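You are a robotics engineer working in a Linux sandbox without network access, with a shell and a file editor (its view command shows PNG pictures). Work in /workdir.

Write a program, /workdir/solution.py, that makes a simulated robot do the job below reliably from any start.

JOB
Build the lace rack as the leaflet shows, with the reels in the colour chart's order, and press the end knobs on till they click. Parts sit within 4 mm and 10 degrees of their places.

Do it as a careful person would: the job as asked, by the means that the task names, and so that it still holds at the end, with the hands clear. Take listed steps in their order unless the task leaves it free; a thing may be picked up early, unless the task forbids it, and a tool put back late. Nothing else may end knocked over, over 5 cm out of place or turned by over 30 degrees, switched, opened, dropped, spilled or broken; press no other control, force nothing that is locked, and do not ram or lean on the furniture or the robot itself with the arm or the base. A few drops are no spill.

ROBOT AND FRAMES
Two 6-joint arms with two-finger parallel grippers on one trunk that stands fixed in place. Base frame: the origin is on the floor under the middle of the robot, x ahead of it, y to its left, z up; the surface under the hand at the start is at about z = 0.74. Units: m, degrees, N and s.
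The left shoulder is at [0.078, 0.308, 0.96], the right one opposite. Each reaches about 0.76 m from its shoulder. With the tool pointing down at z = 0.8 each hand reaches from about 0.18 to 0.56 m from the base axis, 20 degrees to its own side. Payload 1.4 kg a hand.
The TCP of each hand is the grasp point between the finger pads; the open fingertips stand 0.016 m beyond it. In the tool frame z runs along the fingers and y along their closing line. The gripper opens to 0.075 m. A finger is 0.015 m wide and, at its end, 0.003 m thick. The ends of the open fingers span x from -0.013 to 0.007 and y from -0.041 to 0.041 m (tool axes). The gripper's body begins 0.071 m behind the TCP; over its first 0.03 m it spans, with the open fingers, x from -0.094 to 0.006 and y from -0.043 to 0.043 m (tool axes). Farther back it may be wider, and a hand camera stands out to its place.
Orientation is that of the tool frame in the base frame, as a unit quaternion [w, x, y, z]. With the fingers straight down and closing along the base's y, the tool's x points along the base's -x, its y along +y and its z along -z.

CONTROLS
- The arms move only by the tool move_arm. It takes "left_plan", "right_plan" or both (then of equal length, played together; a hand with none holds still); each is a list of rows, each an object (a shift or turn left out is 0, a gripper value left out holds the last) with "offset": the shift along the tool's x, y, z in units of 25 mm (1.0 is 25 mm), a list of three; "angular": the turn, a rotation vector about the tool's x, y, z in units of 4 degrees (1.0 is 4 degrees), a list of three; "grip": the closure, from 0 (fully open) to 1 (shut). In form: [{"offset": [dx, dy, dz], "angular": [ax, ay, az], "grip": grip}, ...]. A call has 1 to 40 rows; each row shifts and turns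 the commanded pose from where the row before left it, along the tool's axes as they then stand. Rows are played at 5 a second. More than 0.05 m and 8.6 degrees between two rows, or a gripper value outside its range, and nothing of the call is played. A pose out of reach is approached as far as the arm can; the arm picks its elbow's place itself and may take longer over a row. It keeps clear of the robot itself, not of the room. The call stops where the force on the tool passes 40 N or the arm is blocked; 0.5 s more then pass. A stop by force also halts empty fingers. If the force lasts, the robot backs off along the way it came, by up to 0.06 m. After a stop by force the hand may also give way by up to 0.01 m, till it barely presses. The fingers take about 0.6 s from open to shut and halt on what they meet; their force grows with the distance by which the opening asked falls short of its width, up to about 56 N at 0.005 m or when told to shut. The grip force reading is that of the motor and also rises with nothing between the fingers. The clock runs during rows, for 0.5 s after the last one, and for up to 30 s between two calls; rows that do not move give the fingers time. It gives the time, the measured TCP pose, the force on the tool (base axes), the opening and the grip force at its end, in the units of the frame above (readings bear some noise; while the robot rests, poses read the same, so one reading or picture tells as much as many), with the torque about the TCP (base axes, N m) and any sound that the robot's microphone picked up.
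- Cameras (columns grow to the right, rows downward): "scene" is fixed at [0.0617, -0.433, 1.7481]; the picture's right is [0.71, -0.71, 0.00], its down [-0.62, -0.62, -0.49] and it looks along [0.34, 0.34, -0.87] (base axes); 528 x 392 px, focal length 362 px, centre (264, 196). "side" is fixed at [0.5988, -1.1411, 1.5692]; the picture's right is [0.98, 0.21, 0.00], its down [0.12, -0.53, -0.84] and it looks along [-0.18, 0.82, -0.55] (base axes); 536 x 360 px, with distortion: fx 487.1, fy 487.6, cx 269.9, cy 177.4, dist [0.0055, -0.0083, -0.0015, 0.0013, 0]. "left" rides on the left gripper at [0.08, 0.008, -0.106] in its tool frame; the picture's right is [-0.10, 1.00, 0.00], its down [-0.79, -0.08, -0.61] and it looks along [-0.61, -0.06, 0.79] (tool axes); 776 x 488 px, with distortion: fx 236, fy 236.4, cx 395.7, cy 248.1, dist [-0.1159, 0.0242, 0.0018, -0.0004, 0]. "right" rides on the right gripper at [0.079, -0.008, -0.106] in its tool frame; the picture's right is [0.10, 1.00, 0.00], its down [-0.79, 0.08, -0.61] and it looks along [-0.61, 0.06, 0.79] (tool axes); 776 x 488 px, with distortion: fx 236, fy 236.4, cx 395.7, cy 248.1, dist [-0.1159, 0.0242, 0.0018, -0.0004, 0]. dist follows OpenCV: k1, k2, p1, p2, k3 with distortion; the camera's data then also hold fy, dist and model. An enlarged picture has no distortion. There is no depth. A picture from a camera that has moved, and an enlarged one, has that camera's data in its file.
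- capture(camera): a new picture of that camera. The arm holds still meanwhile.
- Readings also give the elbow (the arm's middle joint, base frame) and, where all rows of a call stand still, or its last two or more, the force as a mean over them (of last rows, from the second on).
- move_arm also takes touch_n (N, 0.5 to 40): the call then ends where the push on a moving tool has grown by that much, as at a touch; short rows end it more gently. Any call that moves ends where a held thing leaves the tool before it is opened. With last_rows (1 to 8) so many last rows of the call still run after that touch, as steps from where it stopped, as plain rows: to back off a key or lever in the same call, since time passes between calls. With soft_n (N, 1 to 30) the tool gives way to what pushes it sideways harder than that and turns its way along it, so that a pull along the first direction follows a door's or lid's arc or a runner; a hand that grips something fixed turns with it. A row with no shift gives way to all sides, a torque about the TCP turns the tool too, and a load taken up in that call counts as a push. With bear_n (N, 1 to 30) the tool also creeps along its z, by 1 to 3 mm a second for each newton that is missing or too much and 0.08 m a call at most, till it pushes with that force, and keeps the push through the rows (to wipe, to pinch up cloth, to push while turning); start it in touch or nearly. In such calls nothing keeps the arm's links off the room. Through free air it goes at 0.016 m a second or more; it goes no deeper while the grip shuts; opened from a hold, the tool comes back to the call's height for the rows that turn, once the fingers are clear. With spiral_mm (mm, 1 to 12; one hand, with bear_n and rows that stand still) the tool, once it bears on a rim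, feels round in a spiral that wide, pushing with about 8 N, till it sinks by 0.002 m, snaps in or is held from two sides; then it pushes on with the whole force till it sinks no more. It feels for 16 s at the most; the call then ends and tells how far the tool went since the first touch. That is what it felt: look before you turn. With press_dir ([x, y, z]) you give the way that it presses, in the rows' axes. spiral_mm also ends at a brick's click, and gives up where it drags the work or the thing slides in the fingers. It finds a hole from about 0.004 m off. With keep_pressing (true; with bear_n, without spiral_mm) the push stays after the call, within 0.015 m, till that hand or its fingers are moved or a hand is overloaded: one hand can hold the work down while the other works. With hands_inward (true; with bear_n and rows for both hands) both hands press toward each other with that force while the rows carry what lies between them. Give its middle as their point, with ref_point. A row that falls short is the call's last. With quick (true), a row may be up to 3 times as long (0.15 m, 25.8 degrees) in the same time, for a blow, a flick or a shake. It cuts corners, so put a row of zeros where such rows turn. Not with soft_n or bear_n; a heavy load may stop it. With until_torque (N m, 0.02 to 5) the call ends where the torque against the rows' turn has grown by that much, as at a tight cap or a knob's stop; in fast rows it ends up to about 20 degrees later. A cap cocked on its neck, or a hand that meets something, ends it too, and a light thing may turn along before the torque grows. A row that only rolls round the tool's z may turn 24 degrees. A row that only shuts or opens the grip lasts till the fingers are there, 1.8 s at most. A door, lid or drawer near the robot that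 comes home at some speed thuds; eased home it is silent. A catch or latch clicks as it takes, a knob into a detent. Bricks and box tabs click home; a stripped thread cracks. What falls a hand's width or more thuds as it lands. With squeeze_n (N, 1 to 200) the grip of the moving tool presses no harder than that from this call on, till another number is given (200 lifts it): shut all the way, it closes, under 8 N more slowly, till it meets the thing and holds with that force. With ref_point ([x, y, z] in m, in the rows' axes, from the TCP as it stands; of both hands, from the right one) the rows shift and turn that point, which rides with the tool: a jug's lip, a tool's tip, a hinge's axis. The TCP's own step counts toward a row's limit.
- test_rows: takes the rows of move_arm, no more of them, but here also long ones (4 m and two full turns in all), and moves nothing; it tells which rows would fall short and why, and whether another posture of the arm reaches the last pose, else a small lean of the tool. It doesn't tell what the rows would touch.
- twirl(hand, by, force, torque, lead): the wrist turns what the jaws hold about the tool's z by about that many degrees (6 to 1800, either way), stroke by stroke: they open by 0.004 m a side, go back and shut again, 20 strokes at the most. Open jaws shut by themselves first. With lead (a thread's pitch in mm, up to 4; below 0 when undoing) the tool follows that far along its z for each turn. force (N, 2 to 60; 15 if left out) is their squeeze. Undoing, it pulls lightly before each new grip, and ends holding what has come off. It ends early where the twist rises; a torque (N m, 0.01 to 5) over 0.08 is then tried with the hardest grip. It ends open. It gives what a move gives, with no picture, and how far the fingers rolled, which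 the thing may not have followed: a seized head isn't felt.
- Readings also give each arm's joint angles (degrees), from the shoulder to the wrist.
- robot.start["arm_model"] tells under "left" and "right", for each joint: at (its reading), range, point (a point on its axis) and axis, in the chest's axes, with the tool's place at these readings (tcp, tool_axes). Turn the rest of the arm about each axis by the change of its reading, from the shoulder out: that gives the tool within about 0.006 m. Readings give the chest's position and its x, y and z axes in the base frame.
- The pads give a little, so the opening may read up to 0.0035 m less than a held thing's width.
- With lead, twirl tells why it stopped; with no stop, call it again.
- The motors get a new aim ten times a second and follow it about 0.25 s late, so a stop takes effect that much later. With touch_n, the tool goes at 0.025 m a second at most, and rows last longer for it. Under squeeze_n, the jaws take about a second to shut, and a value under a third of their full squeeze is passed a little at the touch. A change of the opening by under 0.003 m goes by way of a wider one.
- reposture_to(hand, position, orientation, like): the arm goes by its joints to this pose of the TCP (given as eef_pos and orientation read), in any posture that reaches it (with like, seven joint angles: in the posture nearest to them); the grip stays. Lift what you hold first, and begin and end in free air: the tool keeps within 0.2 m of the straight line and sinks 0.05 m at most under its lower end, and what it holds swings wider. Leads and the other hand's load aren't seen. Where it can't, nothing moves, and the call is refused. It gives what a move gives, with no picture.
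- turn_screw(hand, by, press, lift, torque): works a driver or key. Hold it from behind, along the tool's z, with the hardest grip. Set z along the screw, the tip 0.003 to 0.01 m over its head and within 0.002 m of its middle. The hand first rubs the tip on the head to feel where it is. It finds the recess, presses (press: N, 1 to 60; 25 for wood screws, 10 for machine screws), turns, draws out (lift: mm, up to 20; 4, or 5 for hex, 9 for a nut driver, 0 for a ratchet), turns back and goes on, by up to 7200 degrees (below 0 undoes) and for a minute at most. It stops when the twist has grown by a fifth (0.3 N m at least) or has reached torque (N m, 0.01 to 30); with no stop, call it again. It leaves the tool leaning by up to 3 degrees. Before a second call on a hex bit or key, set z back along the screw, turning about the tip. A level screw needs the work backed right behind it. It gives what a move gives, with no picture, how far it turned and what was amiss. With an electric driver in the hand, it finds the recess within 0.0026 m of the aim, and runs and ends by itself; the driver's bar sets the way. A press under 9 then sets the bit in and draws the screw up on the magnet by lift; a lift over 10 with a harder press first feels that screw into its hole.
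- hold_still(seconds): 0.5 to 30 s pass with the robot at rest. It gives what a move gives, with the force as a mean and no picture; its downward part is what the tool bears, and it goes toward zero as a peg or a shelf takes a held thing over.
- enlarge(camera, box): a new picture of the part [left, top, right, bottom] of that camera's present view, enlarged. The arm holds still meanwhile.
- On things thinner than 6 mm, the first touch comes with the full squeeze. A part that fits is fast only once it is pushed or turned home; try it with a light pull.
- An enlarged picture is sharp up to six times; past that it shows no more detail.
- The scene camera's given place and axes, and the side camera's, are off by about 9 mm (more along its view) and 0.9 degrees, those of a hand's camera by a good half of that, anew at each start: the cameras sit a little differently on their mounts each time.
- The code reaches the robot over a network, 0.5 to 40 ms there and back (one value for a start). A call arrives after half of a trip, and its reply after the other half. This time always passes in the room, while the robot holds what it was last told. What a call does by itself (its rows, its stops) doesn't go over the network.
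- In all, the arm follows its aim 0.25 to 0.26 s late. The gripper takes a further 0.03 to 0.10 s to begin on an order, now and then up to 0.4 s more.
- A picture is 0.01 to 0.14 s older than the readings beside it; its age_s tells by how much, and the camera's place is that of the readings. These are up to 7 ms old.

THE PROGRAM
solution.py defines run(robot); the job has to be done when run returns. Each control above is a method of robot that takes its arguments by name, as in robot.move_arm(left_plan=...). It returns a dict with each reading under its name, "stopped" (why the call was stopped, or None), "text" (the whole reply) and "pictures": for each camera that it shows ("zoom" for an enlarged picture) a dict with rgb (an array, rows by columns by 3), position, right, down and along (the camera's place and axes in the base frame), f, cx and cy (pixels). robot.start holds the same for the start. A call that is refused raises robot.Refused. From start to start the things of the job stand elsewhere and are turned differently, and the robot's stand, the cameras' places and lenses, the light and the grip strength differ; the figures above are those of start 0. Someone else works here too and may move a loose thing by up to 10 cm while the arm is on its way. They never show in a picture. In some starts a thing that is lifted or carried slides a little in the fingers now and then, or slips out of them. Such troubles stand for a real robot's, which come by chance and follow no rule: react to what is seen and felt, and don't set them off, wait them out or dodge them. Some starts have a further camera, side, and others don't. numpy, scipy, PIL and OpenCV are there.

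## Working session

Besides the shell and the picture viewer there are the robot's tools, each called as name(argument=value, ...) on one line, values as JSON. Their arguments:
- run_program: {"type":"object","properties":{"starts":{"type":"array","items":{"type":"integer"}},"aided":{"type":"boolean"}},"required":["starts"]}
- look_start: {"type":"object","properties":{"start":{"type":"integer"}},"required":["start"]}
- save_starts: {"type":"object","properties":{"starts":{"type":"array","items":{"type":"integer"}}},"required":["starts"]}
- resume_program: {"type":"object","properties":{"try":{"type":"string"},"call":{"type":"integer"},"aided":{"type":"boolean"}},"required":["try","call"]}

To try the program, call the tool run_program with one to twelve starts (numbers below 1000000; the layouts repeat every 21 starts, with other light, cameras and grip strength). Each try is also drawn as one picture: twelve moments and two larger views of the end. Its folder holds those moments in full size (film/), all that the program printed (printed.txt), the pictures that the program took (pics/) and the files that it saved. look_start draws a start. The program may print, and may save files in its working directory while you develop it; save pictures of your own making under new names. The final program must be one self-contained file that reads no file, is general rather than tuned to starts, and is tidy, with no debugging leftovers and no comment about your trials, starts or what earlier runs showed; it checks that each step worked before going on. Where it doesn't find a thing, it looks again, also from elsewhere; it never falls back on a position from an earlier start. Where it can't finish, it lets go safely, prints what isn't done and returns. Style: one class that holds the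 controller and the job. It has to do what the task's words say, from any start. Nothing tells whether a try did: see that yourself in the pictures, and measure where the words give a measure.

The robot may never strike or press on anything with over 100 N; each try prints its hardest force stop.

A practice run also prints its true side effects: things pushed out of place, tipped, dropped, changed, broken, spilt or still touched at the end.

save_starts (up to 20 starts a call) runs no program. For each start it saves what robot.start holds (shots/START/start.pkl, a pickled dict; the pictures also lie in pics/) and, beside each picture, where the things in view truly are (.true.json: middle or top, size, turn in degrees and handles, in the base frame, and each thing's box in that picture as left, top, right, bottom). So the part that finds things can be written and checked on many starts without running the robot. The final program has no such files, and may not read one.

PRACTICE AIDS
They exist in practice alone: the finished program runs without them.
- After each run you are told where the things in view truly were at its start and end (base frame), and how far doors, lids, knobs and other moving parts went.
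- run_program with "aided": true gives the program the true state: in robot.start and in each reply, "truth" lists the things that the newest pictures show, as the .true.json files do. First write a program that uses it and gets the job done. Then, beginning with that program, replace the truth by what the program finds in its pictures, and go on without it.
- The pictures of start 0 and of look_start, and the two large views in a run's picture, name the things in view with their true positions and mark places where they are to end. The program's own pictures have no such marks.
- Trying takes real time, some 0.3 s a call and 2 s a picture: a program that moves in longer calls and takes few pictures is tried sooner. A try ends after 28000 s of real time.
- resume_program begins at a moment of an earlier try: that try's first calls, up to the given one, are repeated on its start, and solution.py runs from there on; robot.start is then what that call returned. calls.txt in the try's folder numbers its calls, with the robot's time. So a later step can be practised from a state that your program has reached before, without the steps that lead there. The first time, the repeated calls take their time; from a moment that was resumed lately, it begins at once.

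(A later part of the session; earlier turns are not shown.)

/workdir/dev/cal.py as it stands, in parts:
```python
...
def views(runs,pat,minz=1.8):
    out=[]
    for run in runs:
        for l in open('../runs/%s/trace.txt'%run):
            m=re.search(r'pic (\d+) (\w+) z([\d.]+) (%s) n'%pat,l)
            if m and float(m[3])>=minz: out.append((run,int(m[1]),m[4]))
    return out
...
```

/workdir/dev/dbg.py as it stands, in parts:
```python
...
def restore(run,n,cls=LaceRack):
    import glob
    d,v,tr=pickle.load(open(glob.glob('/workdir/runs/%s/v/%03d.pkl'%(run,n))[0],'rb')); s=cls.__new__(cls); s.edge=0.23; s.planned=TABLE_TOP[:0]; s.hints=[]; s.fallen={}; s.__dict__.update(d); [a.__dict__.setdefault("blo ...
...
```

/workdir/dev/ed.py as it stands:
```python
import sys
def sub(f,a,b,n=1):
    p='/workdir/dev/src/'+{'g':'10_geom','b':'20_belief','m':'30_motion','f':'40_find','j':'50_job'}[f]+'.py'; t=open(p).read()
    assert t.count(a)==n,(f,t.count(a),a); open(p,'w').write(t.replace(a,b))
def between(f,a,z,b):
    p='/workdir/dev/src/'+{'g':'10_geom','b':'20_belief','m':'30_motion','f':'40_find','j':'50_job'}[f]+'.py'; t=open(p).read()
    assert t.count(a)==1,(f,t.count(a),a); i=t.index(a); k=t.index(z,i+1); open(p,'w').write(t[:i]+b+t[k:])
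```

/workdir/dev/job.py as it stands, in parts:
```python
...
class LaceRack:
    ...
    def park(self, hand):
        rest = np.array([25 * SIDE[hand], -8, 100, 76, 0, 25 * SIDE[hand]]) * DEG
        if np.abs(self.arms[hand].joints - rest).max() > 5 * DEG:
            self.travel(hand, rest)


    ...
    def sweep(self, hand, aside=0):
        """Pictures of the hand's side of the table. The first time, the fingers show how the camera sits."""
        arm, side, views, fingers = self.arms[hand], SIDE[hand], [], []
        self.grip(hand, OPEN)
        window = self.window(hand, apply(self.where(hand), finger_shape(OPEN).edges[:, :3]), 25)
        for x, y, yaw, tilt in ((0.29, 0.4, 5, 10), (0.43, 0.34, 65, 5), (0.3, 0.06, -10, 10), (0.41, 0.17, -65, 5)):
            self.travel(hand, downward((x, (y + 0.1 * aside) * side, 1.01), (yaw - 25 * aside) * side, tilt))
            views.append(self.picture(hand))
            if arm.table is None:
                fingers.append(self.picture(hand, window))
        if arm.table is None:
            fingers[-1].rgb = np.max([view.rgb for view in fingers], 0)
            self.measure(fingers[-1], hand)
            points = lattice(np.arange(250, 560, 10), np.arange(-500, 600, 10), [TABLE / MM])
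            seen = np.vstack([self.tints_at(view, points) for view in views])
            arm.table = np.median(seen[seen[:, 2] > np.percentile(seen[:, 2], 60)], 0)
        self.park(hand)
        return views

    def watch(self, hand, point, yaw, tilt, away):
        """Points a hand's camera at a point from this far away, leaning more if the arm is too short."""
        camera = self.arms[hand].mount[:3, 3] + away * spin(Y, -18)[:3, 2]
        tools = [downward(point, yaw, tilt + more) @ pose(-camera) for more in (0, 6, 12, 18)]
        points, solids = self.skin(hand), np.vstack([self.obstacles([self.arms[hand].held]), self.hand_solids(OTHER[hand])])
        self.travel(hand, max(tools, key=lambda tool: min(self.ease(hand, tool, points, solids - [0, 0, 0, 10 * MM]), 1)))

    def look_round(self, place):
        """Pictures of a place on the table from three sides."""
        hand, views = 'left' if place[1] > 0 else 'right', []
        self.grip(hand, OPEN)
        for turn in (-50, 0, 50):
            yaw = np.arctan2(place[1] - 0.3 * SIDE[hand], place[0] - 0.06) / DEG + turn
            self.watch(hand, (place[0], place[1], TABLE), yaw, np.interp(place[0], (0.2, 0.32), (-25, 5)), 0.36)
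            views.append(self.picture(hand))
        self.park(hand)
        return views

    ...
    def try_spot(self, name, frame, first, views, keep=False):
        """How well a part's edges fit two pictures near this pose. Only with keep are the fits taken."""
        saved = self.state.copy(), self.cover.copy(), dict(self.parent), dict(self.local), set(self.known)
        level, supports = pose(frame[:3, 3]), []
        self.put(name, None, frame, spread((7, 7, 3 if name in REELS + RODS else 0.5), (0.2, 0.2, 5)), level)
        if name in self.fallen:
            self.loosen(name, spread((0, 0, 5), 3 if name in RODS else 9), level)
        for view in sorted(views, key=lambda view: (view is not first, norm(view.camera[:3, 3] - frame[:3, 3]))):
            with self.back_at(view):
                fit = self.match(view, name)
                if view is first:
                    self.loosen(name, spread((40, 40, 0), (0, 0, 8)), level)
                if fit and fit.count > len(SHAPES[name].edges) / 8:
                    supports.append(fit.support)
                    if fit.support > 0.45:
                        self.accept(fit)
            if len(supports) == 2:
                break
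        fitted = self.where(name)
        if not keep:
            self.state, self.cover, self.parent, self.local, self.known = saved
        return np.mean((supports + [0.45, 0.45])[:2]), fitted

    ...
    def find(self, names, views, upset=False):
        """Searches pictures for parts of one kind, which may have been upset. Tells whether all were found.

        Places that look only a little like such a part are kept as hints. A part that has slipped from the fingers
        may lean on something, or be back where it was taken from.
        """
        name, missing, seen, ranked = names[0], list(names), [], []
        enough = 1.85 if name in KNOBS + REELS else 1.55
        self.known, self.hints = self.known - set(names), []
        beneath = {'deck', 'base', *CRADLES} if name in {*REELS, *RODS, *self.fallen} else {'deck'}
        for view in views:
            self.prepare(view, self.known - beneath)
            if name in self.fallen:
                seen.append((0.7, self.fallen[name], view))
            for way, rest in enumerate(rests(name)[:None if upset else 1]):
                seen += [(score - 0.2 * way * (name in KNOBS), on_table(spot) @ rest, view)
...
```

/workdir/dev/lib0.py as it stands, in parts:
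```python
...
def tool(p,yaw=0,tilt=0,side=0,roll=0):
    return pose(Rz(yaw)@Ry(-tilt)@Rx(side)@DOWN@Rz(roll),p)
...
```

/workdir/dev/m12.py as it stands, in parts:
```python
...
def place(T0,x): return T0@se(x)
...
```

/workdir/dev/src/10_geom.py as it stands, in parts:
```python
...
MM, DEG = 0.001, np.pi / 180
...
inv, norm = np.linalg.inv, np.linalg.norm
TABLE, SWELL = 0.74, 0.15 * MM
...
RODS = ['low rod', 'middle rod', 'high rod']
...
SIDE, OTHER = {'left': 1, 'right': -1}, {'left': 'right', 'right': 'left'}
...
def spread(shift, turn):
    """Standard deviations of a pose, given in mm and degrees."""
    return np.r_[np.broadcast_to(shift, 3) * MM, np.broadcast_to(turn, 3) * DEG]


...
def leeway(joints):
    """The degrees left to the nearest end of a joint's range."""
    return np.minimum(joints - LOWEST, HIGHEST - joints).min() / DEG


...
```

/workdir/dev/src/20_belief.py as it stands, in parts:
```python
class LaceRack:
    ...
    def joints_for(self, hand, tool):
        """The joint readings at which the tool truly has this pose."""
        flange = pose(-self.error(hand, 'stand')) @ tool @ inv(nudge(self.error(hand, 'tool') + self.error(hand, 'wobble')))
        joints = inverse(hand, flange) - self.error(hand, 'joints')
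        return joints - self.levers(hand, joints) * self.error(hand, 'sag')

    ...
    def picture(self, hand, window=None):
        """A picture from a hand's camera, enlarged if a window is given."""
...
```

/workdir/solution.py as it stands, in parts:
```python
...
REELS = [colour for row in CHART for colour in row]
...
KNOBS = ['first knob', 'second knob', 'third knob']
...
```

View /workdir/pics/m.png

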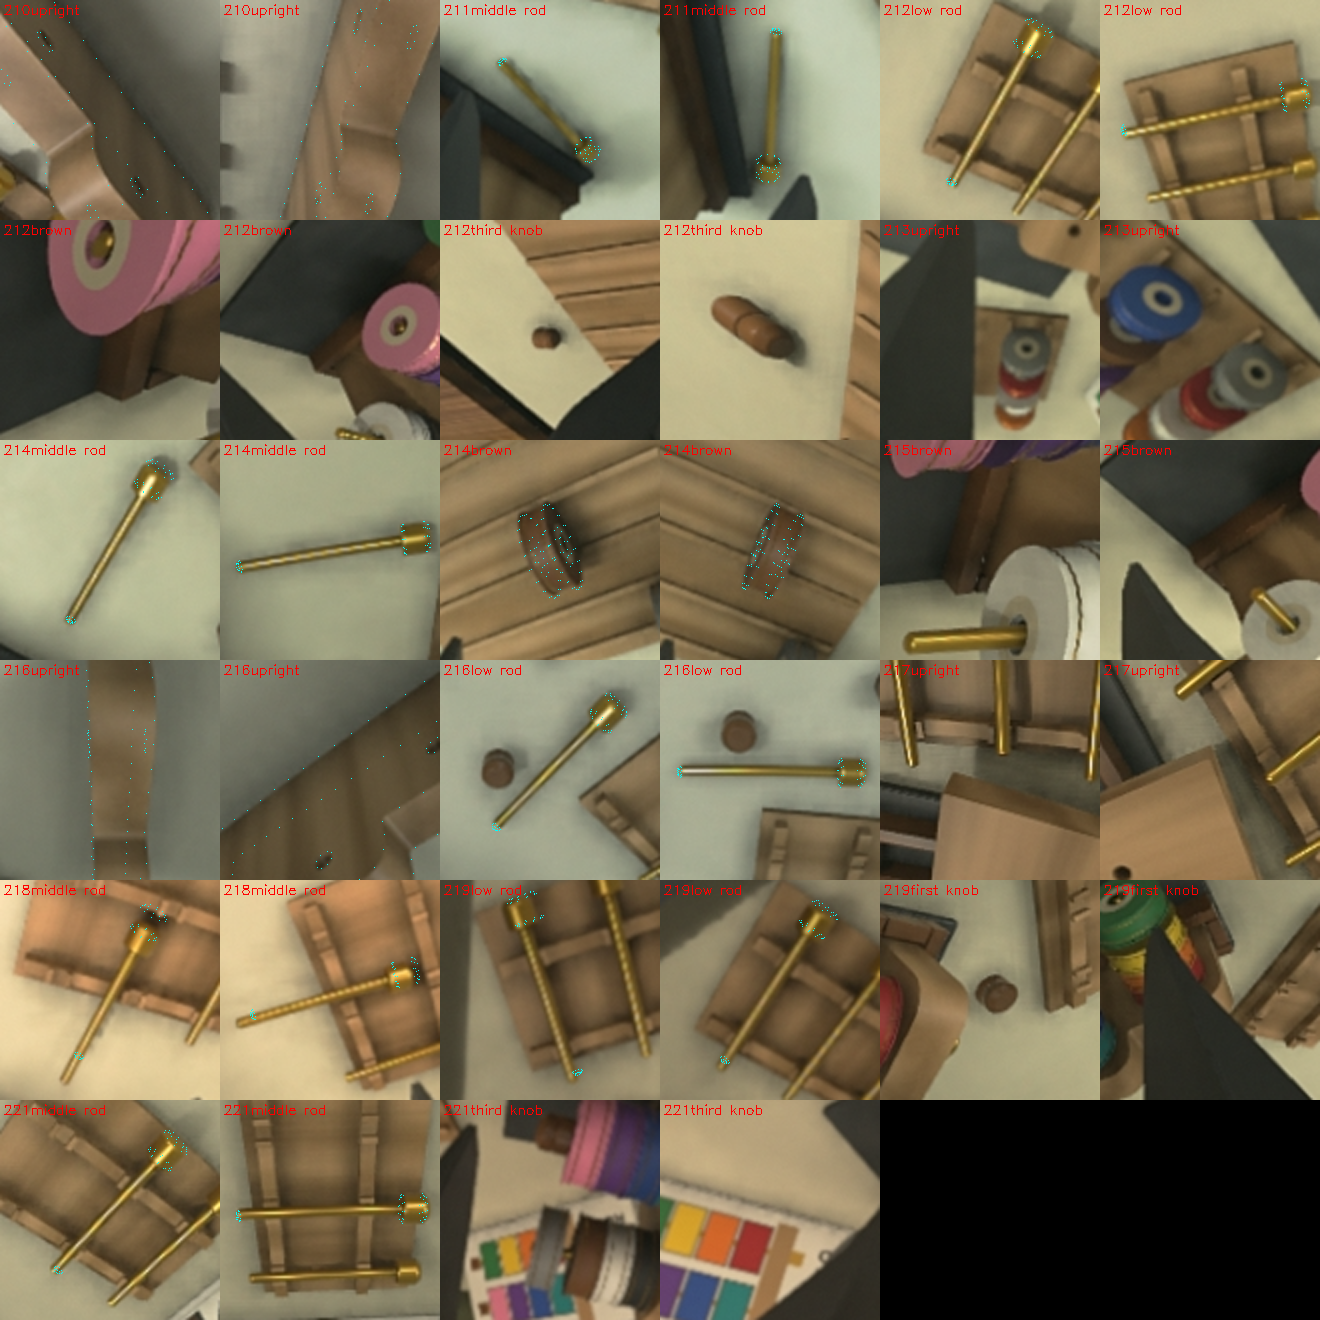

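```bash
cd /workdir/runs; f(){ grep -v "head pan" $1/trace.txt | awk -v a=$2 -v b=$3 '$2>=a && $2<=b' | grep -v "  pic .* z1.0 \|candidate\|not in view\|  reel " | cut -c1-210 | tail -$4; echo; }; echo 217; f 029_start217 30 42 11; echo 218; f 029_start218 58 70 9; echo 219; f 029_start219 930 937 8; echo 212; f 029_start212 790 795 4;  echo 221; grep -c "DRAG" 029_start221/trace.txt; grep "WAY\|DRAG\|STEP the low" 029_start221/trace.txt | cut -c1-100; grep -c "was blocked" 02[345]*/printed.txt | grep -v ":0"
```

```text
217
   76  36 at grasp base [ 0.2 -1.7  0.1  0.2 -0.2  0. ]
   81  38   >> ['stops so far: 1', 'stopped in row 11 (left hand): the arm was blocked; the commanded pose is now the measured one']
   81  38 RESYNC left [-47493.7  51798.2  75975.1   2040.4    563.1   1754.4] [-2168.1 -4952.2 -1498.3  -240.3   297.2  -653.6]
   81  38 TROUBLE the arm stopped: stopped in row 11 (left hand): the arm was blocked; the commanded pose is now the measured one
   82  39   >> ['stops so far: 1']
   83  40   >> ['stops so far: 1']
   89  41   >> ['stops so far: 1']
   89  41 STEP the upright
   89  41 WAY 15 [ 336.1  -57.2 -170. ] [410.  -20.  -97.5]
   89  41 DRAG left 15 15
   93  42   >> ['stops so far: 1']

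218
  125  64   dragged [ -2.   -2.5 -33.2] [ 2.6  1.  -3.3] 11.8404 [-0.   0.   7.7 -0.8 -0.8 -0. ] [-8.4, -8.9, -8.5] 0.0539 [48477.7 44653.4 89315.2  1266.4   413.5   907. ]
  128  65   dragged [  2.6   1.  -32.1] [-0.6  0.3 -1.2] 11.9849 [-0.   0.   9.2  0.1 -0.6  0. ] [-9.0, -6.5, -6.3] 0.0539 [48444.3 47983.7 82484.9  1580.6   771.5  1768. ]
  131  66   dragged [ -0.6 -19.7 -30. ] [-9.6  3.7 -0.6] 11.8174 [ 0.   0.  10.4  2.  -1.4  0. ] [1.0, 7.3, -10.5] 0.0537 [46266.9 48931.3 80590.6  1788.   1129.6  2470.8]
  134  67   >> ['stopped in row 11 (right hand): the held thing left the tool; the commanded pose is now the measured one']
  134  67 RESYNC right [45878.6 51019.5 70399.4  2386.1  1282.1  3639.8] [-164.2 -616.9 -385.2   45.4   44.9  105.5]
  134  67 TROUBLE the arm stopped: stopped in row 11 (right hand): the held thing left the tool; the commanded pose is now the measured one
  141  70 STEP the upright
  141  70 WAY 2 [ 422.1    6.8 -109. ] [ 410.   10. -105.]
  141  70 DRAG left 2 2

219
 1546 933 ASTRAY right [ -156.5  1506.6 -1317.9   620.3    -4.4    -4.2]
 1547 934   >> ['right hand out of reach, approached as far as the arm can: row 2 (row 2: joint 4 at its end (1 is at the shoulder); short by 0.01 m and 3.0 degrees)']
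 1547 934 RESYNC right [  -17.4 61953.2 32304.3  4344.7  1146.5  3614.3] [ -417.4  2089.1 -8804.3   492.2     8.6   -10. ]
 1548 935   restarted [ -13.8   94.6 -249.8   -5.2    2.     5.8]
 1548 935 TROUBLE the right hand falls short of its aim
 1550 937   >> ['stops so far: 1, the hardest at 40 N', 'stopped in row 2 (right hand): the force on the tool passed its limit at 40 N (the readings are from after the stop); the commanded pose is now the measu
 1550 937 RESYNC right [ 1558.1 66947.7 25480.3  4182.9  1151.9  3698.6] [-26823.7 -74617.7  74432.2    250.4  -1182.4  -5144.7]
 1550 937 CRASH Traceback (most recent call last):

212
 1204 793   >> ['left hand out of reach, approached as far as the arm can: row 2 (row 2: joint 4 at its end (1 is at the shoulder); short by 0.008 m and 3.0 degrees)']
 1204 793 RESYNC left [  113.7 63377.3 30717.4  4638.   1108.8  3383.9] [  435.5  1444.9 -6217.4   198.9   -22.     13.1]
 1205 794   restarted [   49.3    -2.3 -1159.7   -16.6     3.      0.9]
 1205 794 TROUBLE the left hand falls short of its aim

221
2
  198  92 WAY 20 [401.6  70.6 109.9] [ 410.   10. -105.]
  198  92 DRAG right 13 20
  243 110 WAY 9 [ 400.5   68.7 -166.3] [ 410.   10. -105.]
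  243 110 DRAG left 9 9
  281 128 WAY 1 [ 402.5   14.3 -108.5] [ 402.5   14.3 -108.5]
  330 145 WAY 1 [ 402.7   14.5 -108.4] [ 402.7   14.5 -108.4]
  356 161 WAY 1 [ 402.9   14.  -108.5] [ 402.9   14.  -108.5]
  396 191 STEP the low rod
025_start200/printed.txt:1
```

```bash
cd /workdir/dev; cat > /tmp/a.py <<'E'
from dbg import *
s,v,_=restore('029_start219',304,Off); s.verbose=False
for a in s.arms.values(): a.blocked=[]
out=[]
def travel(hand,tool): out.append((leeway(s.joints_for(hand,tool)), tool[2,3]-TABLE, s.joints_for(hand,tool)[2]/DEG))
s.travel=travel; s.grip=lambda *a:0; s.picture=lambda *a:0; s.park=lambda *a:0
for x in (0.2,0.3,0.4,0.5,0.6,0.68):
    row=''
    for y in (-0.7,-0.6,-0.45,-0.3,-0.15,0.0,0.15):
        if min(np.hypot(x-0.06,y+0.3),np.hypot(x-0.06,y-0.3))>0.645: row+=' '*24; continue
        out.clear(); s.look_round((x,y)); row+='%4.0f%4.0f%4.0f z%3.0f e%3.0f |'%(*[o[0] for o in out],min(o[1] for o in out)*1000,min(o[2] for o in out))
    print(x,row)
E
PYTHONPATH=.:$PYTHONPATH python3 /tmp/a.py; sed -n '/^def leeway/,/^def /p;/^def inverse/,/^def /p' src/10_geom.py; grep -n "^LOWEST\|^HIGHEST" src/10_geom.py
```

```text
0.2  -22 -23 -13 z239 e 14 |   4   1   5 z239 e 71 |   9   8   9 z239 e107 |   6   6   6 z239 e119 |   9   8   9 z239 e106 |   4   0   5 z239 e 70 |   8   7   8 z239 e107 |
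0.3   11  23  14 z225 e 62 |  14  18  15 z232 e 81 |  13  14  14 z237 e101 |  13  13  13 z237 e110 |  13  14  14 z237 e100 |  13  18  15 z232 e 80 |  13  12  12 z237 e101 |
0.4   17  11  12 z205 e 51 |  12  22  15 z226 e 65 |  13  17  15 z233 e 84 |  15  18  17 z233 e 92 |  13  17  15 z233 e 83 |  11  22  14 z226 e 64 |  14  16  12 z233 e 84 |
0.5  -10  14 -10 z205 e 14 |  15   9  10 z205 e 45 |  10  21  13 z226 e 60 |  13  10  16 z226 e 66 |   9  21  13 z226 e 59 |  15  27   9 z205 e 48 |  12  19  16 z217 e 68 |
0.6                          -10  31 -10 z205 e 14 |   7  23  14 z205 e 36 |  13  26  18 z205 e 51 |   6  23  14 z205 e 35 | -10  31 -10 z205 e 14 |  14  21   5 z205 e 37 |
0.68                                                  -10  25 -10 z205 e 14 | -10  30 -10 z205 e 14 | -10  24 -10 z205 e 14 |                          -9  24  -9 z205 e 15 |
def inverse(hand, tool):
    """The joint angles for a tool pose; the elbow comes out straight where the pose is too far."""
    x, y, z = apply(tool, -LINKS[4] - LINKS[5]) - [0.06, 0.3 * SIDE[hand], 0.96]
    azimuth = np.arctan2(y, x)
    turn = cv2.Rodrigues(-Z * azimuth)[0] @ tool[:3, :3]
    pitch = np.arctan2(-turn[0, 2], -turn[2, 2]) + np.pi
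    out, up = np.hypot(x, y) - LINKS[0, 0] - LINKS[3, 2] * np.sin(pitch), z - LINKS[3, 2] * np.cos(pitch)
    upper, fore = norm(LINKS[1]), norm(LINKS[2])
    bend = np.arccos(np.clip((out ** 2 + up ** 2 - upper ** 2 - fore ** 2) / (2 * upper * fore), -1, 1))
    shoulder = np.arctan2(out, up) - np.arctan2(fore * np.sin(bend), upper + fore * np.cos(bend))
    elbow = bend + np.arctan2(-LINKS[2, 0], LINKS[2, 2])
    return np.array([azimuth, shoulder, elbow, pitch - shoulder - elbow,
                     -np.arcsin(np.clip(turn[1, 2], -1, 1)), np.arctan2(turn[1, 0], turn[1, 1])])


def limbs(hand, tool):
def leeway(joints):
    """The degrees left to the nearest end of a joint's range."""
    return np.minimum(joints - LOWEST, HIGHEST - joints).min() / DEG


def eased(count):
51:LOWEST, HIGHEST = np.array([[-100, -60, 24, -84, -84, -114], [100, 110, 160, 84, 84, 114]]) * DEG
```

```bash
cd /workdir/dev; cat > /tmp/e.py <<'E'
from ed import *
between('f',"        for turn in (-50, 0, 50):","            views.append(self.picture(hand))\n        self.park(hand)\n        return views\n\n    def camera_of","""        out = np.array(place[:2]) - (0.06, 0.3 * SIDE[hand])
        tilt = max(np.interp(place[0], (0.2, 0.32), (-25, 5)), np.interp(norm(out), (0.33, 0.45), (-25, 5)))
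        for turn in np.interp(norm(out), (0.52, 0.62), (50, 25)) * np.array([-1, 0, 1]):
            self.watch(hand, (place[0], place[1], TABLE), np.arctan2(out[1], out[0]) / DEG + turn, tilt, 0.36)
""")
sub('f',"spread((0, 0, 5), 3 if name in RODS else 9)","spread((0, 0, 5), 8)")
E
PYTHONPATH=.:$PYTHONPATH python3 /tmp/e.py; python3 build.py; PYTHONPATH=.:$PYTHONPATH python3 /tmp/a.py;  PYTHONPATH=.:$PYTHONPATH python3 fall.py rod,upright,pink,purple | cut -c1-150
```

```text
0.2   15  11  10 z227 e 70 |   4   1   6 z239 e 72 |   9   8   9 z239 e107 |   6   6   6 z239 e119 |   9   8   9 z239 e106 |   4   1   5 z239 e 70 |   8   7   8 z239 e107 |
0.3    9  21  13 z226 e 60 |  14  18  15 z232 e 81 |  13  14  14 z237 e101 |  13  13  13 z237 e110 |  13  14  14 z237 e100 |  13  18  15 z232 e 80 |  13  12  12 z237 e101 |
0.4   18  11  13 z205 e 51 |  12  22  15 z226 e 65 |  13  17  15 z233 e 84 |  15  18  17 z233 e 92 |  13  17  15 z233 e 83 |  11  22  14 z226 e 64 |  14  16  12 z233 e 84 |
0.5   21  14  25 z205 e 40 |  19   9  12 z205 e 45 |  10  21  13 z226 e 60 |  13  10  16 z226 e 66 |   9  21  13 z226 e 59 |  18  27  12 z205 e 52 |  12  19  16 z217 e 68 |
0.6                           19  31  24 z205 e 43 |  20  23  10 z205 e 42 |  19  26  12 z205 e 50 |  20  23  10 z205 e 41 |  17  31  23 z205 e 41 |   9  21  18 z205 e 43 |
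0.68                                                  -10  25  11 z205 e 14 |  17  30  23 z205 e 41 | -10  24  10 z205 e 14 |                          10  24  -9 z205 e 15 |
210 upright    True 7s 2.31(449,446) 2.27(449,447) 2.23(449,447) | at [449.4 445.8 739.8] axis [-0. -1. -0.] ease 1.86 w 28
210 pink       True 9s 2.15(450,-66) 2.11(450,-66) 2.07(451,-66) | at [450.3 -65.6 757.5] axis [-0.   0.3 -1. ] ease -0.63 w 58
211 middle rod True 8s 2.14(426,200) 2.12(426,199) 2.05(427,200) | at [425.9 199.8 747.9] axis [-1.   0.2 -0. ] ease 0.77 w 8
212 low rod    True 8s 2.07(396,258) 2.06(396,258) 2.02(396,263) | at [396.3 258.5 761.9] axis [ 0. -1. -0.] ease 1.83 w 8
213 upright    False 6s 1.50(456,-161) 1.26(464,160) 1.26(417,-101)
214 middle rod True 8s 2.41(414,272) 2.36(413,273) 2.29(414,272) | at [413.6 272.1 747.3] axis [ 0. -1. -0.] ease 0.59 w 8
216 upright    True 7s 2.40(465,589) 2.36(466,589) 2.35(465,589) | at [464.9 588.8 740.9] axis [-0.4 -0.9 -0. ] ease 1.72 w 28
216 low rod    True 8s 2.28(464,338) 2.26(465,335) 2.23(465,334) | at [463.9 337.9 748.9] axis [-0.  -1.   0.1] ease -0.97 w 8
217 upright    False 6s 1.26(460,58) 1.15(378,95) 1.12(485,17)
218 middle rod True 8s 1.90(543,295) 1.86(477,228) 1.81(477,228) | at [479.5 226.9 763.7] axis [-0.1 -1.   0. ] ease 1.79 w 8
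218 purple     True 9s 2.01(435,-205) 2.00(434,-205) 2.00(435,-204) | at [ 435.5 -205.3  759.8] axis [ 0.1 -0.  -1. ] ease -0.28 w 58
219 low rod    True 8s 2.01(241,195) 1.85(248,197) 1.73(244,199) | at [245.3 196.4 756.1] axis [ 0.4 -0.9 -0. ] ease -0.44 w 8
221 middle rod True 8s 2.04(472,328) 2.04(471,328) 1.81(473,339) | at [471.6 328.2 759.2] axis [ 0. -1. -0.] ease 1.34 w 8
```

```bash
cd /workdir/dev; cat > /tmp/e.py <<'E'
from ed import *
sub('f',"(0.52, 0.62), (50, 25)","(0.52, 0.63), (50, 20)")
sub('f',"enough = 1.85 if name in KNOBS + REELS else 1.55","enough = 1.85 if name in {*KNOBS, *REELS, *self.fallen} else 1.55")
E
PYTHONPATH=.:$PYTHONPATH python3 /tmp/e.py; sed -i 's/int(g.choice(\[0,1\],p=\[0.5,0.5\])),g.uniform(0.2,0.9)/0,g.uniform(0.5,0.99)/' faults.txt; python3 build.py dev; timeout 400 env PYTHONPATH=.:$PYTHONPATH python3 mock.py '(3,17)' 2>&1 | tail -6 | cut -c1-200; cat faults.txt >> ../solution.py; python3 -c "import ast;ast.parse(open('/workdir/solution.py').read())"; cp -r src src_030
```

```text
The lace rack is built.
3 t 711 cpu 55 ing the parts:park lee 0; k275,-60
The lace rack is built.
17 t 719 cpu 54 ing the parts:park lee -3; k305,-105
```

```bash
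cd /workdir; ls; ls dev dev/src; wc -l dev/src/*.py solution.py; cat dev/build.py; cat dev/faults.txt; ls runs | tail -15
```

```text
dev
pics
runs
shots
solution.py
start0
dev:
__pycache__
a.py
a1.py
a2.py
a3.py
a4.py
a5.py
a6.py
build.py
cal.py
cal2.py
cal3.py
cam.py
cand.py
d1.py
d2.py
d3.py
d4.py
d5.py
d6.py
d7.py
d8.py
dbg.py
e1.py
e2.py
ed.py
edge.py
f1.py
f2.py
f3.py
fall.py
faults.txt
final.py
job.py
job_prev.py
k1.py
kin.py
kin2.py
last.py
lib0.py
lib1.py
m1.py
m10.py
m11.py
m12.py
m13.py
m14.py
m15.py
m16.py
m17.py
m18.py
m2.py
m3.py
m4.py
m5.py
m6.py
m7.py
m8.py
m9.py
mock.py
mods.py
mont.py
p1.py
p2.py
p3.py
r1.py
r2.py
r3.py
rch.py
rch2.py
solution_025_dev.py
src
src_021
src_022
src_023
src_024
src_025
src_030
src_old
sv.py
sv2.py
sv3.py
sv4.py
t1.py
t2.py
z1.py
z2.py
z3.py
z4.py
z5.py

dev/src:
10_geom.py
20_belief.py
30_motion.py
40_find.py
50_job.py
   655 dev/src/10_geom.py
   261 dev/src/20_belief.py
   155 dev/src/30_motion.py
   271 dev/src/40_find.py
   629 dev/src/50_job.py
  2036 solution.py
  4007 total
import glob, sys, ast, re
src=''.join(open(f).read() for f in sorted(glob.glob('/workdir/dev/src/*.py')))
open('/workdir/dev/job.py','w').write(src)
mode=sys.argv[1] if len(sys.argv)>1 else ''
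def stripped():
    lines=src.split('\n'); drop=set()
    for n in ast.walk(ast.parse(src)):
        if isinstance(n,ast.Expr) and isinstance(n.value,ast.Call) and isinstance(n.value.func,ast.Attribute) and n.value.func.attr in('note','true'):
            drop|=set(range(n.lineno-1,n.end_lineno))
        if isinstance(n,ast.FunctionDef) and n.name=='note': drop|=set(range(n.lineno-1,n.end_lineno+1))
    t='\n'.join(l for i,l in enumerate(lines) if i not in drop and not l.endswith('# dev'))
    t=re.sub(r',\n +debug=.*\)\n',')\n',t)
    # assignments whose value only a note used
    for f in ast.walk(ast.parse(t)):
        if isinstance(f,ast.FunctionDef):
            used={n.id for n in ast.walk(f) if isinstance(n,ast.Name) and isinstance(n.ctx,ast.Load)}
            for n in ast.walk(f):
                if isinstance(n,ast.Name) and isinstance(n.ctx,ast.Store) and n.id not in used and n.id!='_': print('unused',f.name,n.id)
    return t
if mode=='dev':
    d=open('/workdir/dev/dbg.py').read()
    d=d[d.index('import pickle'):d.index('def restore(')].replace('from job import *\n','')
    body=src[:src.index('def run(robot):')]
    open('/workdir/solution.py','w').write(body+d+'''
def _note(s,*w): s.say(*[mmdeg(x) if isinstance(x,np.ndarray) and x.shape==(6,) else ('%.4f'%x if isinstance(x,float) else x) for x in w])
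Dbg.note=_note
def run(robot):
    s=Dbg(robot)
    try: s.build()
    except Exception: s.say('CRASH',traceback.format_exc()); print(traceback.format_exc()[-600:])
''')
if mode in('final','check'):
    t=stripped(); compile(t,'s','exec'); open('/workdir/solution.py' if mode=='final' else '/workdir/dev/final.py','w').write(t)

class Faulty(Spy):
    """practice only: lets things fall from the hand, to rehearse the recovery"""
    def plan(s):
        g=np.random.default_rng(int(s.start['pictures']['left']['rgb'].sum())); s.faults={}
        names=[n for n,p in (('upright',0.2),(RODS[g.integers(3)],0.6),(REELS[g.integers(6)],1),(REELS[6+g.integers(6)],1),(KNOBS[g.integers(3)],0.8)) if g.random()<p]
        for n in names: s.faults[n]=[0,g.uniform(0.5,0.99)]
        s.owner.say('FAULTS',s.faults)
    def move_arm(s,**a):
        hand=next(iter(a))[:-5]; arm=s.owner.arms[hand]; f=s.faults.get(arm.held); rows=a[hand+'_plan']
        if f and len(a)==1 and len(rows)>3:
            f[0]-=1
            if f[0]<0:
                del s.faults[arm.held]; k=max(2,int(len(rows)*f[1]))
                s.__getattr__('move_arm')(**{hand+'_plan':rows[:k]+[{'grip':float(max(0,1-(arm.width+0.014)/OPEN))},{},{},{'grip':1.0}]})
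                r=s.last; s.owner.say('INJECT',arm.held,hand,k,len(rows),r[hand+'_eef_pos'],r[hand+'_grip_width'])
                try: r=s.r.reposture_to(hand=hand,position=r[hand+'_eef_pos'],orientation=r[hand+'_orientation'],like=r[hand+'_joint angles'])
                except Exception as e: s.owner.say('no reposture',e)
                s.r.capture(camera='scene')
                return {**r,'stopped':'the held thing has left the tool'}
        return s.__getattr__('move_arm')(**a)
def run(robot):
    s=Dbg(robot); s.robot.__class__=Faulty; s.robot.plan()
    try: s.build()
    except Exception: s.say('CRASH',traceback.format_exc()); print(traceback.format_exc()[-600:])
026_start206
027_start193
028_start194
029_start210
029_start211
029_start212
029_start213
029_start214
029_start215
029_start216
029_start217
029_start218
029_start219
029_start220
029_start221
```

```bash
cd /workdir/dev; python3 build.py final; wc -l ../solution.py; sed -n 1,330p ../solution.py
```

```text
1911 ../solution.py
"""Builds the lace rack with two soft arms and their hand cameras.

One Kalman filter holds the errors of the arms and cameras and the pose of every part. Parts are found
by colour and measured by fitting their edges. Each part is measured against its place, in one picture,
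just before it goes in, and is looked at again afterwards.

The rack's own axes: x runs along the rods to their tips, y toward the high step, z up.
"""
from contextlib import contextmanager, suppress
from functools import lru_cache
from types import SimpleNamespace

import cv2
import numpy as np
from scipy.optimize import linear_sum_assignment
from scipy.sparse import coo_matrix
from scipy.sparse.csgraph import dijkstra
from scipy.spatial import ConvexHull

MM, DEG = 0.001, np.pi / 180
X, Y, Z = np.eye(3)
inv, norm = np.linalg.inv, np.linalg.norm
TABLE, SWELL = 0.74, 0.15 * MM

# The rack, as the leaflet and the colour chart show it: rods from low to high, reels from the upright out.
CHART = (('red', 'orange', 'yellow', 'green'), ('teal', 'blue', 'purple', 'pink'), ('black', 'white', 'brown', 'grey'))
REELS = [colour for row in CHART for colour in row]
RODS = ['low rod', 'middle rod', 'high rod']
KNOBS = ['first knob', 'second knob', 'third knob']
PLATE, WALL, SLOT = 12 * MM, 34 * MM, -47.7 * MM
HOLES = np.array([[0, -75, 68], [0, 0, 103], [0, 75, 138]]) * MM
CRADLES = {'reel tray': np.array([(x, y, 36) for x in (-82.5, -27.5, 27.5, 82.5) for y in (-90, 0, 90)]) * MM,
           'rod tray': np.array([(4, y, 24) for y in (-55, 0, 55)]) * MM}
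BOARD_HALF, ROD_HALF, HEAD, REEL_HALF, KNOB_HALF = np.array([14, 65.5, 17, 9, 10.5]) * MM

# Colours beside the table's: log red / green, log blue / green, log brightness.
TINTS = {'slate': (-0.07, 0.12, -1.0), 'walnut': (0.24, -0.15, -0.75), 'oak': (0.19, -0.2, -0.65),
         'brass': (0.18, -0.55, -0.4), 'red': (0.74, 0.05, -0.8), 'orange': (0.5, -0.34, -0.42),
         'yellow': (0.13, -0.83, -0.38), 'green': (-0.48, -0.22, -0.8), 'teal': (-0.67, 0.15, -0.67),
         'blue': (-0.27, 0.6, -0.75), 'purple': (0.25, 0.62, -0.74), 'pink': (0.44, 0.31, -0.3),
         'black': (-0.04, 0.06, -1.06), 'white': (-0.02, 0.09, 0.11), 'brown': (0.24, -0.13, -0.95),
         'grey': (-0.03, 0.09, -0.29)}
FINISH = {'base': ['slate', 'walnut'], 'upright': ['oak'], **dict.fromkeys(RODS, ['brass']),
          **dict.fromkeys(KNOBS, ['walnut']), **{reel: [reel] for reel in REELS},
          'reel tray': ['oak'] + REELS, 'rod tray': ['oak', 'brass']}

# The arms: each joint's axis and the link that follows it, its range, stiffness and lag from friction.
SIDE, OTHER = {'left': 1, 'right': -1}, {'left': 'right', 'right': 'left'}
AXES = (Z, Y, Y, Y, X, Z)
LINKS = np.array([[20, 0, 0], [0, 0, 264], [-60, 0, 245], [0, 0, 74], [0, 0, 166.3], [44, 0, 0]]) * MM
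LOWEST, HIGHEST = np.array([[-100, -60, 24, -84, -84, -114], [100, 110, 160, 84, 84, 114]]) * DEG
STIFFNESS = np.array([80, 80, 80, 10, 10, 10.])
LAG = np.array([0.28, 0.72, 0.5, 0.42, 0.45, 0.31]) * DEG
OPEN = 75 * MM

# Balls that cover the forearm and the wrist, in the axes of each joint's link.
BALL, BALLS = 36 * MM, {2: [(-60, 0, 110), (-60, 0, 180), (-60, 0, 245)], 3: [(0, 0, 40), (-35, 0, 70), (-70, 0, 70)],
                        4: [(0, 0, 0), (0, 0, 35)]}

# Places of the base (x, y, yaw) at which the left hand reaches all rods' heads and the right hand their tips.
STATIONS = np.array([[370, 70, -97], [390, 40, -98], [410, 10, -104], [410, -10, -105]]) * [MM, MM, DEG]


class Trouble(Exception):
    """A step did not work."""


# ---------------------------------------------------------------- poses and kinematics

def unit(v):
    return v / np.maximum(norm(v, axis=-1, keepdims=True), 1e-12)


def pose(place=(0, 0, 0), turn=(0, 0, 0)):
    """The 4 x 4 pose with this place and this rotation vector or matrix."""
    turn = np.asarray(turn, float)
    out = np.eye(4)
    out[:3, :3] = turn if turn.ndim == 2 else cv2.Rodrigues(turn)[0]
    out[:3, 3] = place
    return out


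def spin(axis, degrees):
    return pose(turn=axis * degrees * DEG)


def nudge(step):
    return pose(step[:3], step[3:])


def gap(a, b):
    """The shift and turn, in a's axes, that take pose a to pose b."""
    step = inv(a) @ b
    return np.r_[step[:3, 3], cv2.Rodrigues(step[:3, :3])[0].ravel()]


def apply(frame, points):
    return points @ frame[:3, :3].T + frame[:3, 3]


def skew(v):
    return np.array([[0, -v[2], v[1]], [v[2], 0, -v[0]], [-v[1], v[0], 0]])


def seen_from(child):
    """The matrix that turns a small motion of a frame into that of a child fixed in it."""
    back = child[:3, :3].T
    out = np.zeros((6, 6))
    out[:3, :3] = out[3:, 3:] = back
    out[:3, 3:] = -back @ skew(child[:3, 3])
    return out


def heading(frame):
    """The direction of a frame's x axis on the table, in degrees."""
    return np.arctan2(frame[1, 0], frame[0, 0]) / DEG


def downward(place, yaw=0, tilt=0):
    """The tool pointing down, and by tilt toward the direction yaw, with its camera trailing."""
    return pose(place) @ spin(Z, yaw) @ spin(Y, 180 - tilt)


def spread(shift, turn):
    """Standard deviations of a pose, given in mm and degrees."""
    return np.r_[np.broadcast_to(shift, 3) * MM, np.broadcast_to(turn, 3) * DEG]


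def forward(hand, joints):
    """The tool's pose, and how it moves in its own axes with each joint."""
    turn, place = np.eye(3), np.array([0.06, 0.3 * SIDE[hand], 0.96])
    axes, pivots = np.zeros((2, 6, 3))
    for i in range(6):
        axes[i], pivots[i] = turn @ AXES[i], place
        turn = turn @ cv2.Rodrigues(AXES[i] * joints[i])[0]
        place = place + turn @ LINKS[i]
    return pose(place, turn), np.c_[np.cross(axes, place - pivots) @ turn, axes @ turn].T


def inverse(hand, tool):
    """The joint angles for a tool pose; the elbow comes out straight where the pose is too far."""
    x, y, z = apply(tool, -LINKS[4] - LINKS[5]) - [0.06, 0.3 * SIDE[hand], 0.96]
    azimuth = np.arctan2(y, x)
    turn = cv2.Rodrigues(-Z * azimuth)[0] @ tool[:3, :3]
    pitch = np.arctan2(-turn[0, 2], -turn[2, 2]) + np.pi
    out, up = np.hypot(x, y) - LINKS[0, 0] - LINKS[3, 2] * np.sin(pitch), z - LINKS[3, 2] * np.cos(pitch)
    upper, fore = norm(LINKS[1]), norm(LINKS[2])
    bend = np.arccos(np.clip((out ** 2 + up ** 2 - upper ** 2 - fore ** 2) / (2 * upper * fore), -1, 1))
    shoulder = np.arctan2(out, up) - np.arctan2(fore * np.sin(bend), upper + fore * np.cos(bend))
    elbow = bend + np.arctan2(-LINKS[2, 0], LINKS[2, 2])
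    return np.array([azimuth, shoulder, elbow, pitch - shoulder - elbow,
                     -np.arcsin(np.clip(turn[1, 2], -1, 1)), np.arctan2(turn[1, 0], turn[1, 1])])


def limbs(hand, tool):
    """The middles of the balls round an arm whose tool has this pose."""
    frame, middles = pose((0.06, 0.3 * SIDE[hand], 0.96)), []
    for i, angle in enumerate(inverse(hand, tool)[:5]):
        frame = frame @ pose(LINKS[i - 1] if i else 0, AXES[i] * angle)
        middles += [apply(frame, np.array(ball) * MM) for ball in BALLS.get(i, ())]
    return np.array(middles)


def leeway(joints):
    """The degrees left to the nearest end of a joint's range."""
    return np.minimum(joints - LOWEST, HIGHEST - joints).min() / DEG


def eased(count):
    """Fractions of a way that start and end gently."""
    return np.sin(np.arange(1, count + 1) / count * np.pi / 2) ** 2


# ---------------------------------------------------------------- shapes (sizes in mm)
# An edge sample is a row: place, tangent, the normals of its two faces, 1 if it only shows as an outline,
# and the number of its edge.
# A solid is a convex body, given by its planes.

def straight(a, b, one, other, count, outline=1):
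    a, b = np.asarray(a, float), np.asarray(b, float)
    along = (np.arange(count)[:, None] + 0.5) / count
    return np.c_[(a + along * (b - a)) * MM, np.tile(np.r_[unit(b - a), unit(one), unit(other), outline], (count, 1))]


def circle(x, radius, one, other, count=24, outline=1, at=(0, 0, 0)):
    """A ring round the x axis; the faces' normals are given as (axial, radial)."""
    angle = np.arange(count) * 2 * np.pi / count
    out = np.c_[0 * angle, np.cos(angle), np.sin(angle)]
    faces = [unit(axial * X + radial * out) for axial, radial in (one, other)]
    return np.c_[(x * X + radius * out) * MM + at, np.cross(X, out), faces[0], faces[1], np.full(count, outline)]


def flanks(start, end, radius, count, eye):
    """The two outlines of a cylinder round the x axis."""
    distance = max(np.hypot(eye[1], eye[2]) / MM, 1e-6)
    angles = np.arctan2(eye[2], eye[1]) + np.array([1, -1]) * np.arccos(min(radius / distance, 1))
    rows = []
    for angle in angles:
        out = np.array([0, np.cos(angle), np.sin(angle)])
        face = out + 0.1 * unit(eye) * np.sign(distance - 1.2 * radius)
        rows.append(straight(start * X + radius * out, end * X + radius * out, face, face, count, 0))
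    return rows


def solid(points):
    planes = np.unique(ConvexHull(np.asarray(points) * MM).equations.round(5), axis=0)
    return np.resize(planes, (18, 4))


def moved(solids, frame):
    """The solids of a body that stands at this pose."""
    return solids @ inv(frame)


def box(xs, ys, zs):
    return solid([(x, y, z) for x in xs for y in ys for z in zs])


def drum(start, end, radius):
    angles = np.arange(12) * np.pi / 6
    return solid([(x, radius * np.cos(a), radius * np.sin(a)) for x in (start, end) for a in angles])


def lattice(xs, ys, zs):
    return np.stack(np.meshgrid(xs, ys, zs, indexing='ij'), -1).reshape(-1, 3) * MM


def hoops(xs, radius, count=8):
    return np.vstack([circle(x, radius, (1, 0), (1, 0), count)[:, :3] for x in xs])


def numbered(edges, first=0):
    return np.vstack([np.c_[edge, np.full(len(edge), first + i)] for i, edge in enumerate(edges)] + [np.zeros((0, 14))])


def shape(edges, solids, skin, cylinders=(), weight=0.0, middle=(0, 0, 0), contents=()):
    """A part's model: edge samples, solids, points on its skin, cylinders, weight in N, centre of mass."""
    return SimpleNamespace(edges=numbered(edges), solids=np.array(solids), skin=skin, cylinders=cylinders,
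                           weight=weight, middle=np.array(middle) * MM, filled=np.array(solids + list(contents)))


def rim(length, width):
    """Points round a rectangle on the table, given by its half sizes."""
    return np.vstack([lattice((-length, length), np.linspace(-width, width, 15), [0]),
                      lattice(np.linspace(-length, length, 13)[1:-1], (-width, width), [0])])


def base_shape():
    slot, edges, solids = SLOT / MM, [], [box((-92.5, 92.5), (-128, 128), (0, 12))]
    for side in (1, -1):
        for out, along, half, length, count in ((side * X, Y, 92.5, 124, 24), (side * Y, X, 128, 88, 18)):
            for inset, z, one, other in ((2, 12, Z, Z + out), (0, 10, Z + out, out), (0, 2, out, out - Z),
                                         (2, 0, out - Z, -Z)):
                mid = out * (half - inset) + z * Z
                edges.append(straight(mid - length * along, mid + length * along, one, other, count))
        out, end = side * X, side * Y
        for half, z, one, other, outline, length in ((26.2, 34, out, Z, 1, 124), (26.2, 12, out, out, 0, 124),
                                                     (14.5, 32, Z - out, -out, 1, 112),
                                                     (16.5, 34, Z, Z - out, 1, 112)):
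            x = slot + side * half
            edges.append(straight((x, -length, z), (x, length, z), one, other, 20, outline))
        edges += [straight((slot - 26, side * 125, 34), (slot + 26, side * 125, 34), end, Z, 6),
                  straight((slot - 26, side * 125, 12), (slot + 26, side * 125, 12), end, end, 6, 0),
                  straight((slot - 14, side * 113.5, 32), (slot + 14, side * 113.5, 32), Z - end, -end, 4)]
        edges += [straight((slot + side * 26.2, k * 125, 12), (slot + side * 26.2, k * 125, 34), out, k * Y, 4)
                  for k in (1, -1)]
        solids += [box((slot + side * 14.5, slot + side * 26.2), (-125, 125), (0, 34)),
                   box((slot - 15, slot + 15), (side * 113.5, side * 125), (0, 34))]
    return shape(edges, solids, rim(92.5, 128))


def upright_shape():
    def corner(y, z, start):
        return [(y + 20 * np.cos(a), z + 20 * np.sin(a)) for a in np.linspace(start, start - 90, 4) * DEG]

    outline = ([(-112.5, 0)] + corner(-92.5, 78, 180) + [(-37.5, 98)] + corner(-17.5, 113, 180) + [(37.5, 133)]
               + corner(57.5, 148, 180) + corner(92.5, 148, 90) + [(112.5, 0), (-112.5, 0)])
    edges = []
    for side in (1, -1):
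        for (y0, z0), (y1, z1) in zip(outline, outline[1:]):
            edges.append(straight((side * 14, y0, z0), (side * 14, y1, z1), side * X, np.array([0, z0 - z1, y1 - y0]),
                                  int(np.hypot(y1 - y0, z1 - z0) / 7) + 1))
        edges += [circle(side * 14, 5.5, (side, 0), (side, 0), 16, 0, hole) for hole in HOLES]
    steps = ([(-112.5, 0), (-37.5, 0), (-37.5, 98)] + corner(-92.5, 78, 180),
             [(-37.5, 0), (37.5, 0), (37.5, 133)] + corner(-17.5, 113, 180),
             [(37.5, 0), (112.5, 0)] + corner(57.5, 148, 180) + corner(92.5, 148, 90))
    solids = [solid([(x, y, z) for x in (-14, 14) for y, z in step]) for step in steps]
    return shape(edges, solids, lattice((-14, 14), np.linspace(-112.5, 112.5, 12), (0, 45, 90)), (), 4.3, (0, 13, 70))


def turned(profile, count, creases=()):
    """The rings and cylinders of a turned part, from the corners (x, radius) of its profile."""
    faces = [(-1, 0)] + [(r0 - r1, x1 - x0) for (x0, r0), (x1, r1) in zip(profile, profile[1:])] + [(1, 0)]
    rings = [circle(x, r, faces[i], faces[i + 1], count, i not in creases) for i, (x, r) in enumerate(profile)]
    return rings, [(x0, x1, r0, int((x1 - x0) / 5) + 4) for (x0, r0), (x1, r1) in zip(profile, profile[1:])
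                   if r0 == r1 and x1 - x0 > 3]


def rod_shape():
    edges, cylinders = turned([(-65.5, 7.9), (-63.5, 9.9), (-49.5, 9.9), (-48.5, 8.9), (-48.5, 3.9), (63.7, 3.9),
                               (65.5, 2.5)], 20)
    return shape(edges[:4] + edges[5:], [drum(-65.5, -48.5, 10), drum(-48.5, 65.5, 4)],
                 np.vstack([hoops((-65, -49), 10), hoops(np.linspace(-40, 65, 8), 4, 4)]), cylinders, 0.9, (-26, 0, 0))


def reel_shape():
    edges, cylinders = turned([(-9, 29), (-7.8, 29), (-7.8, 27.6), (7.8, 27.6), (7.8, 29), (9, 29)], 40)
    for side in (1, -1):
        face = (side, 0)
        edges += [circle(side * 9, 13.5, face, face, 20, 0), circle(side * 9, 7, face, (0, -1), 16)]
    return shape(edges[:2] + edges[4:], [drum(-9, 9, 27)], hoops((-9, 9), 29, 12), cylinders, 0.3)


def tray_shape(length, width, rails, cradles, content, marks):
    """A board of these half sizes with rails, and with a content's solids and some of its edges in each cradle."""
    edges = [np.c_[mark[:, :3] + cradle, mark[:, 3:]] for cradle in cradles for mark in marks]
    for out, along, half, span in ((X, Y, length, width), (-X, Y, length, width), (Y, X, width, length),
                                   (-Y, X, width, length)):
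        for z, other in ((6, Z), (0, -Z)):
            edges.append(straight(out * half - along * span + z * Z, out * half + along * span + z * Z, out, other,
                                  int(span / 4)))
    return shape(edges, [box((-length, length), (-width, width), (0, 6)), *rails], rim(length, width),
                 contents=[moved(each, pose(cradle)) for cradle in cradles for each in content.solids])


def deck_shape():
    """The beam on which the robot's arms stand."""
    edges = [straight((161, -430, z), (161, 430, z), X, face, 90) for z, face in ((858, Z), (792, -Z))]
    return shape(edges, [box((-200, 161), (-460, 460), (792, 858))], lattice([161], np.arange(-400, 401, 50), (792, 858)))
```

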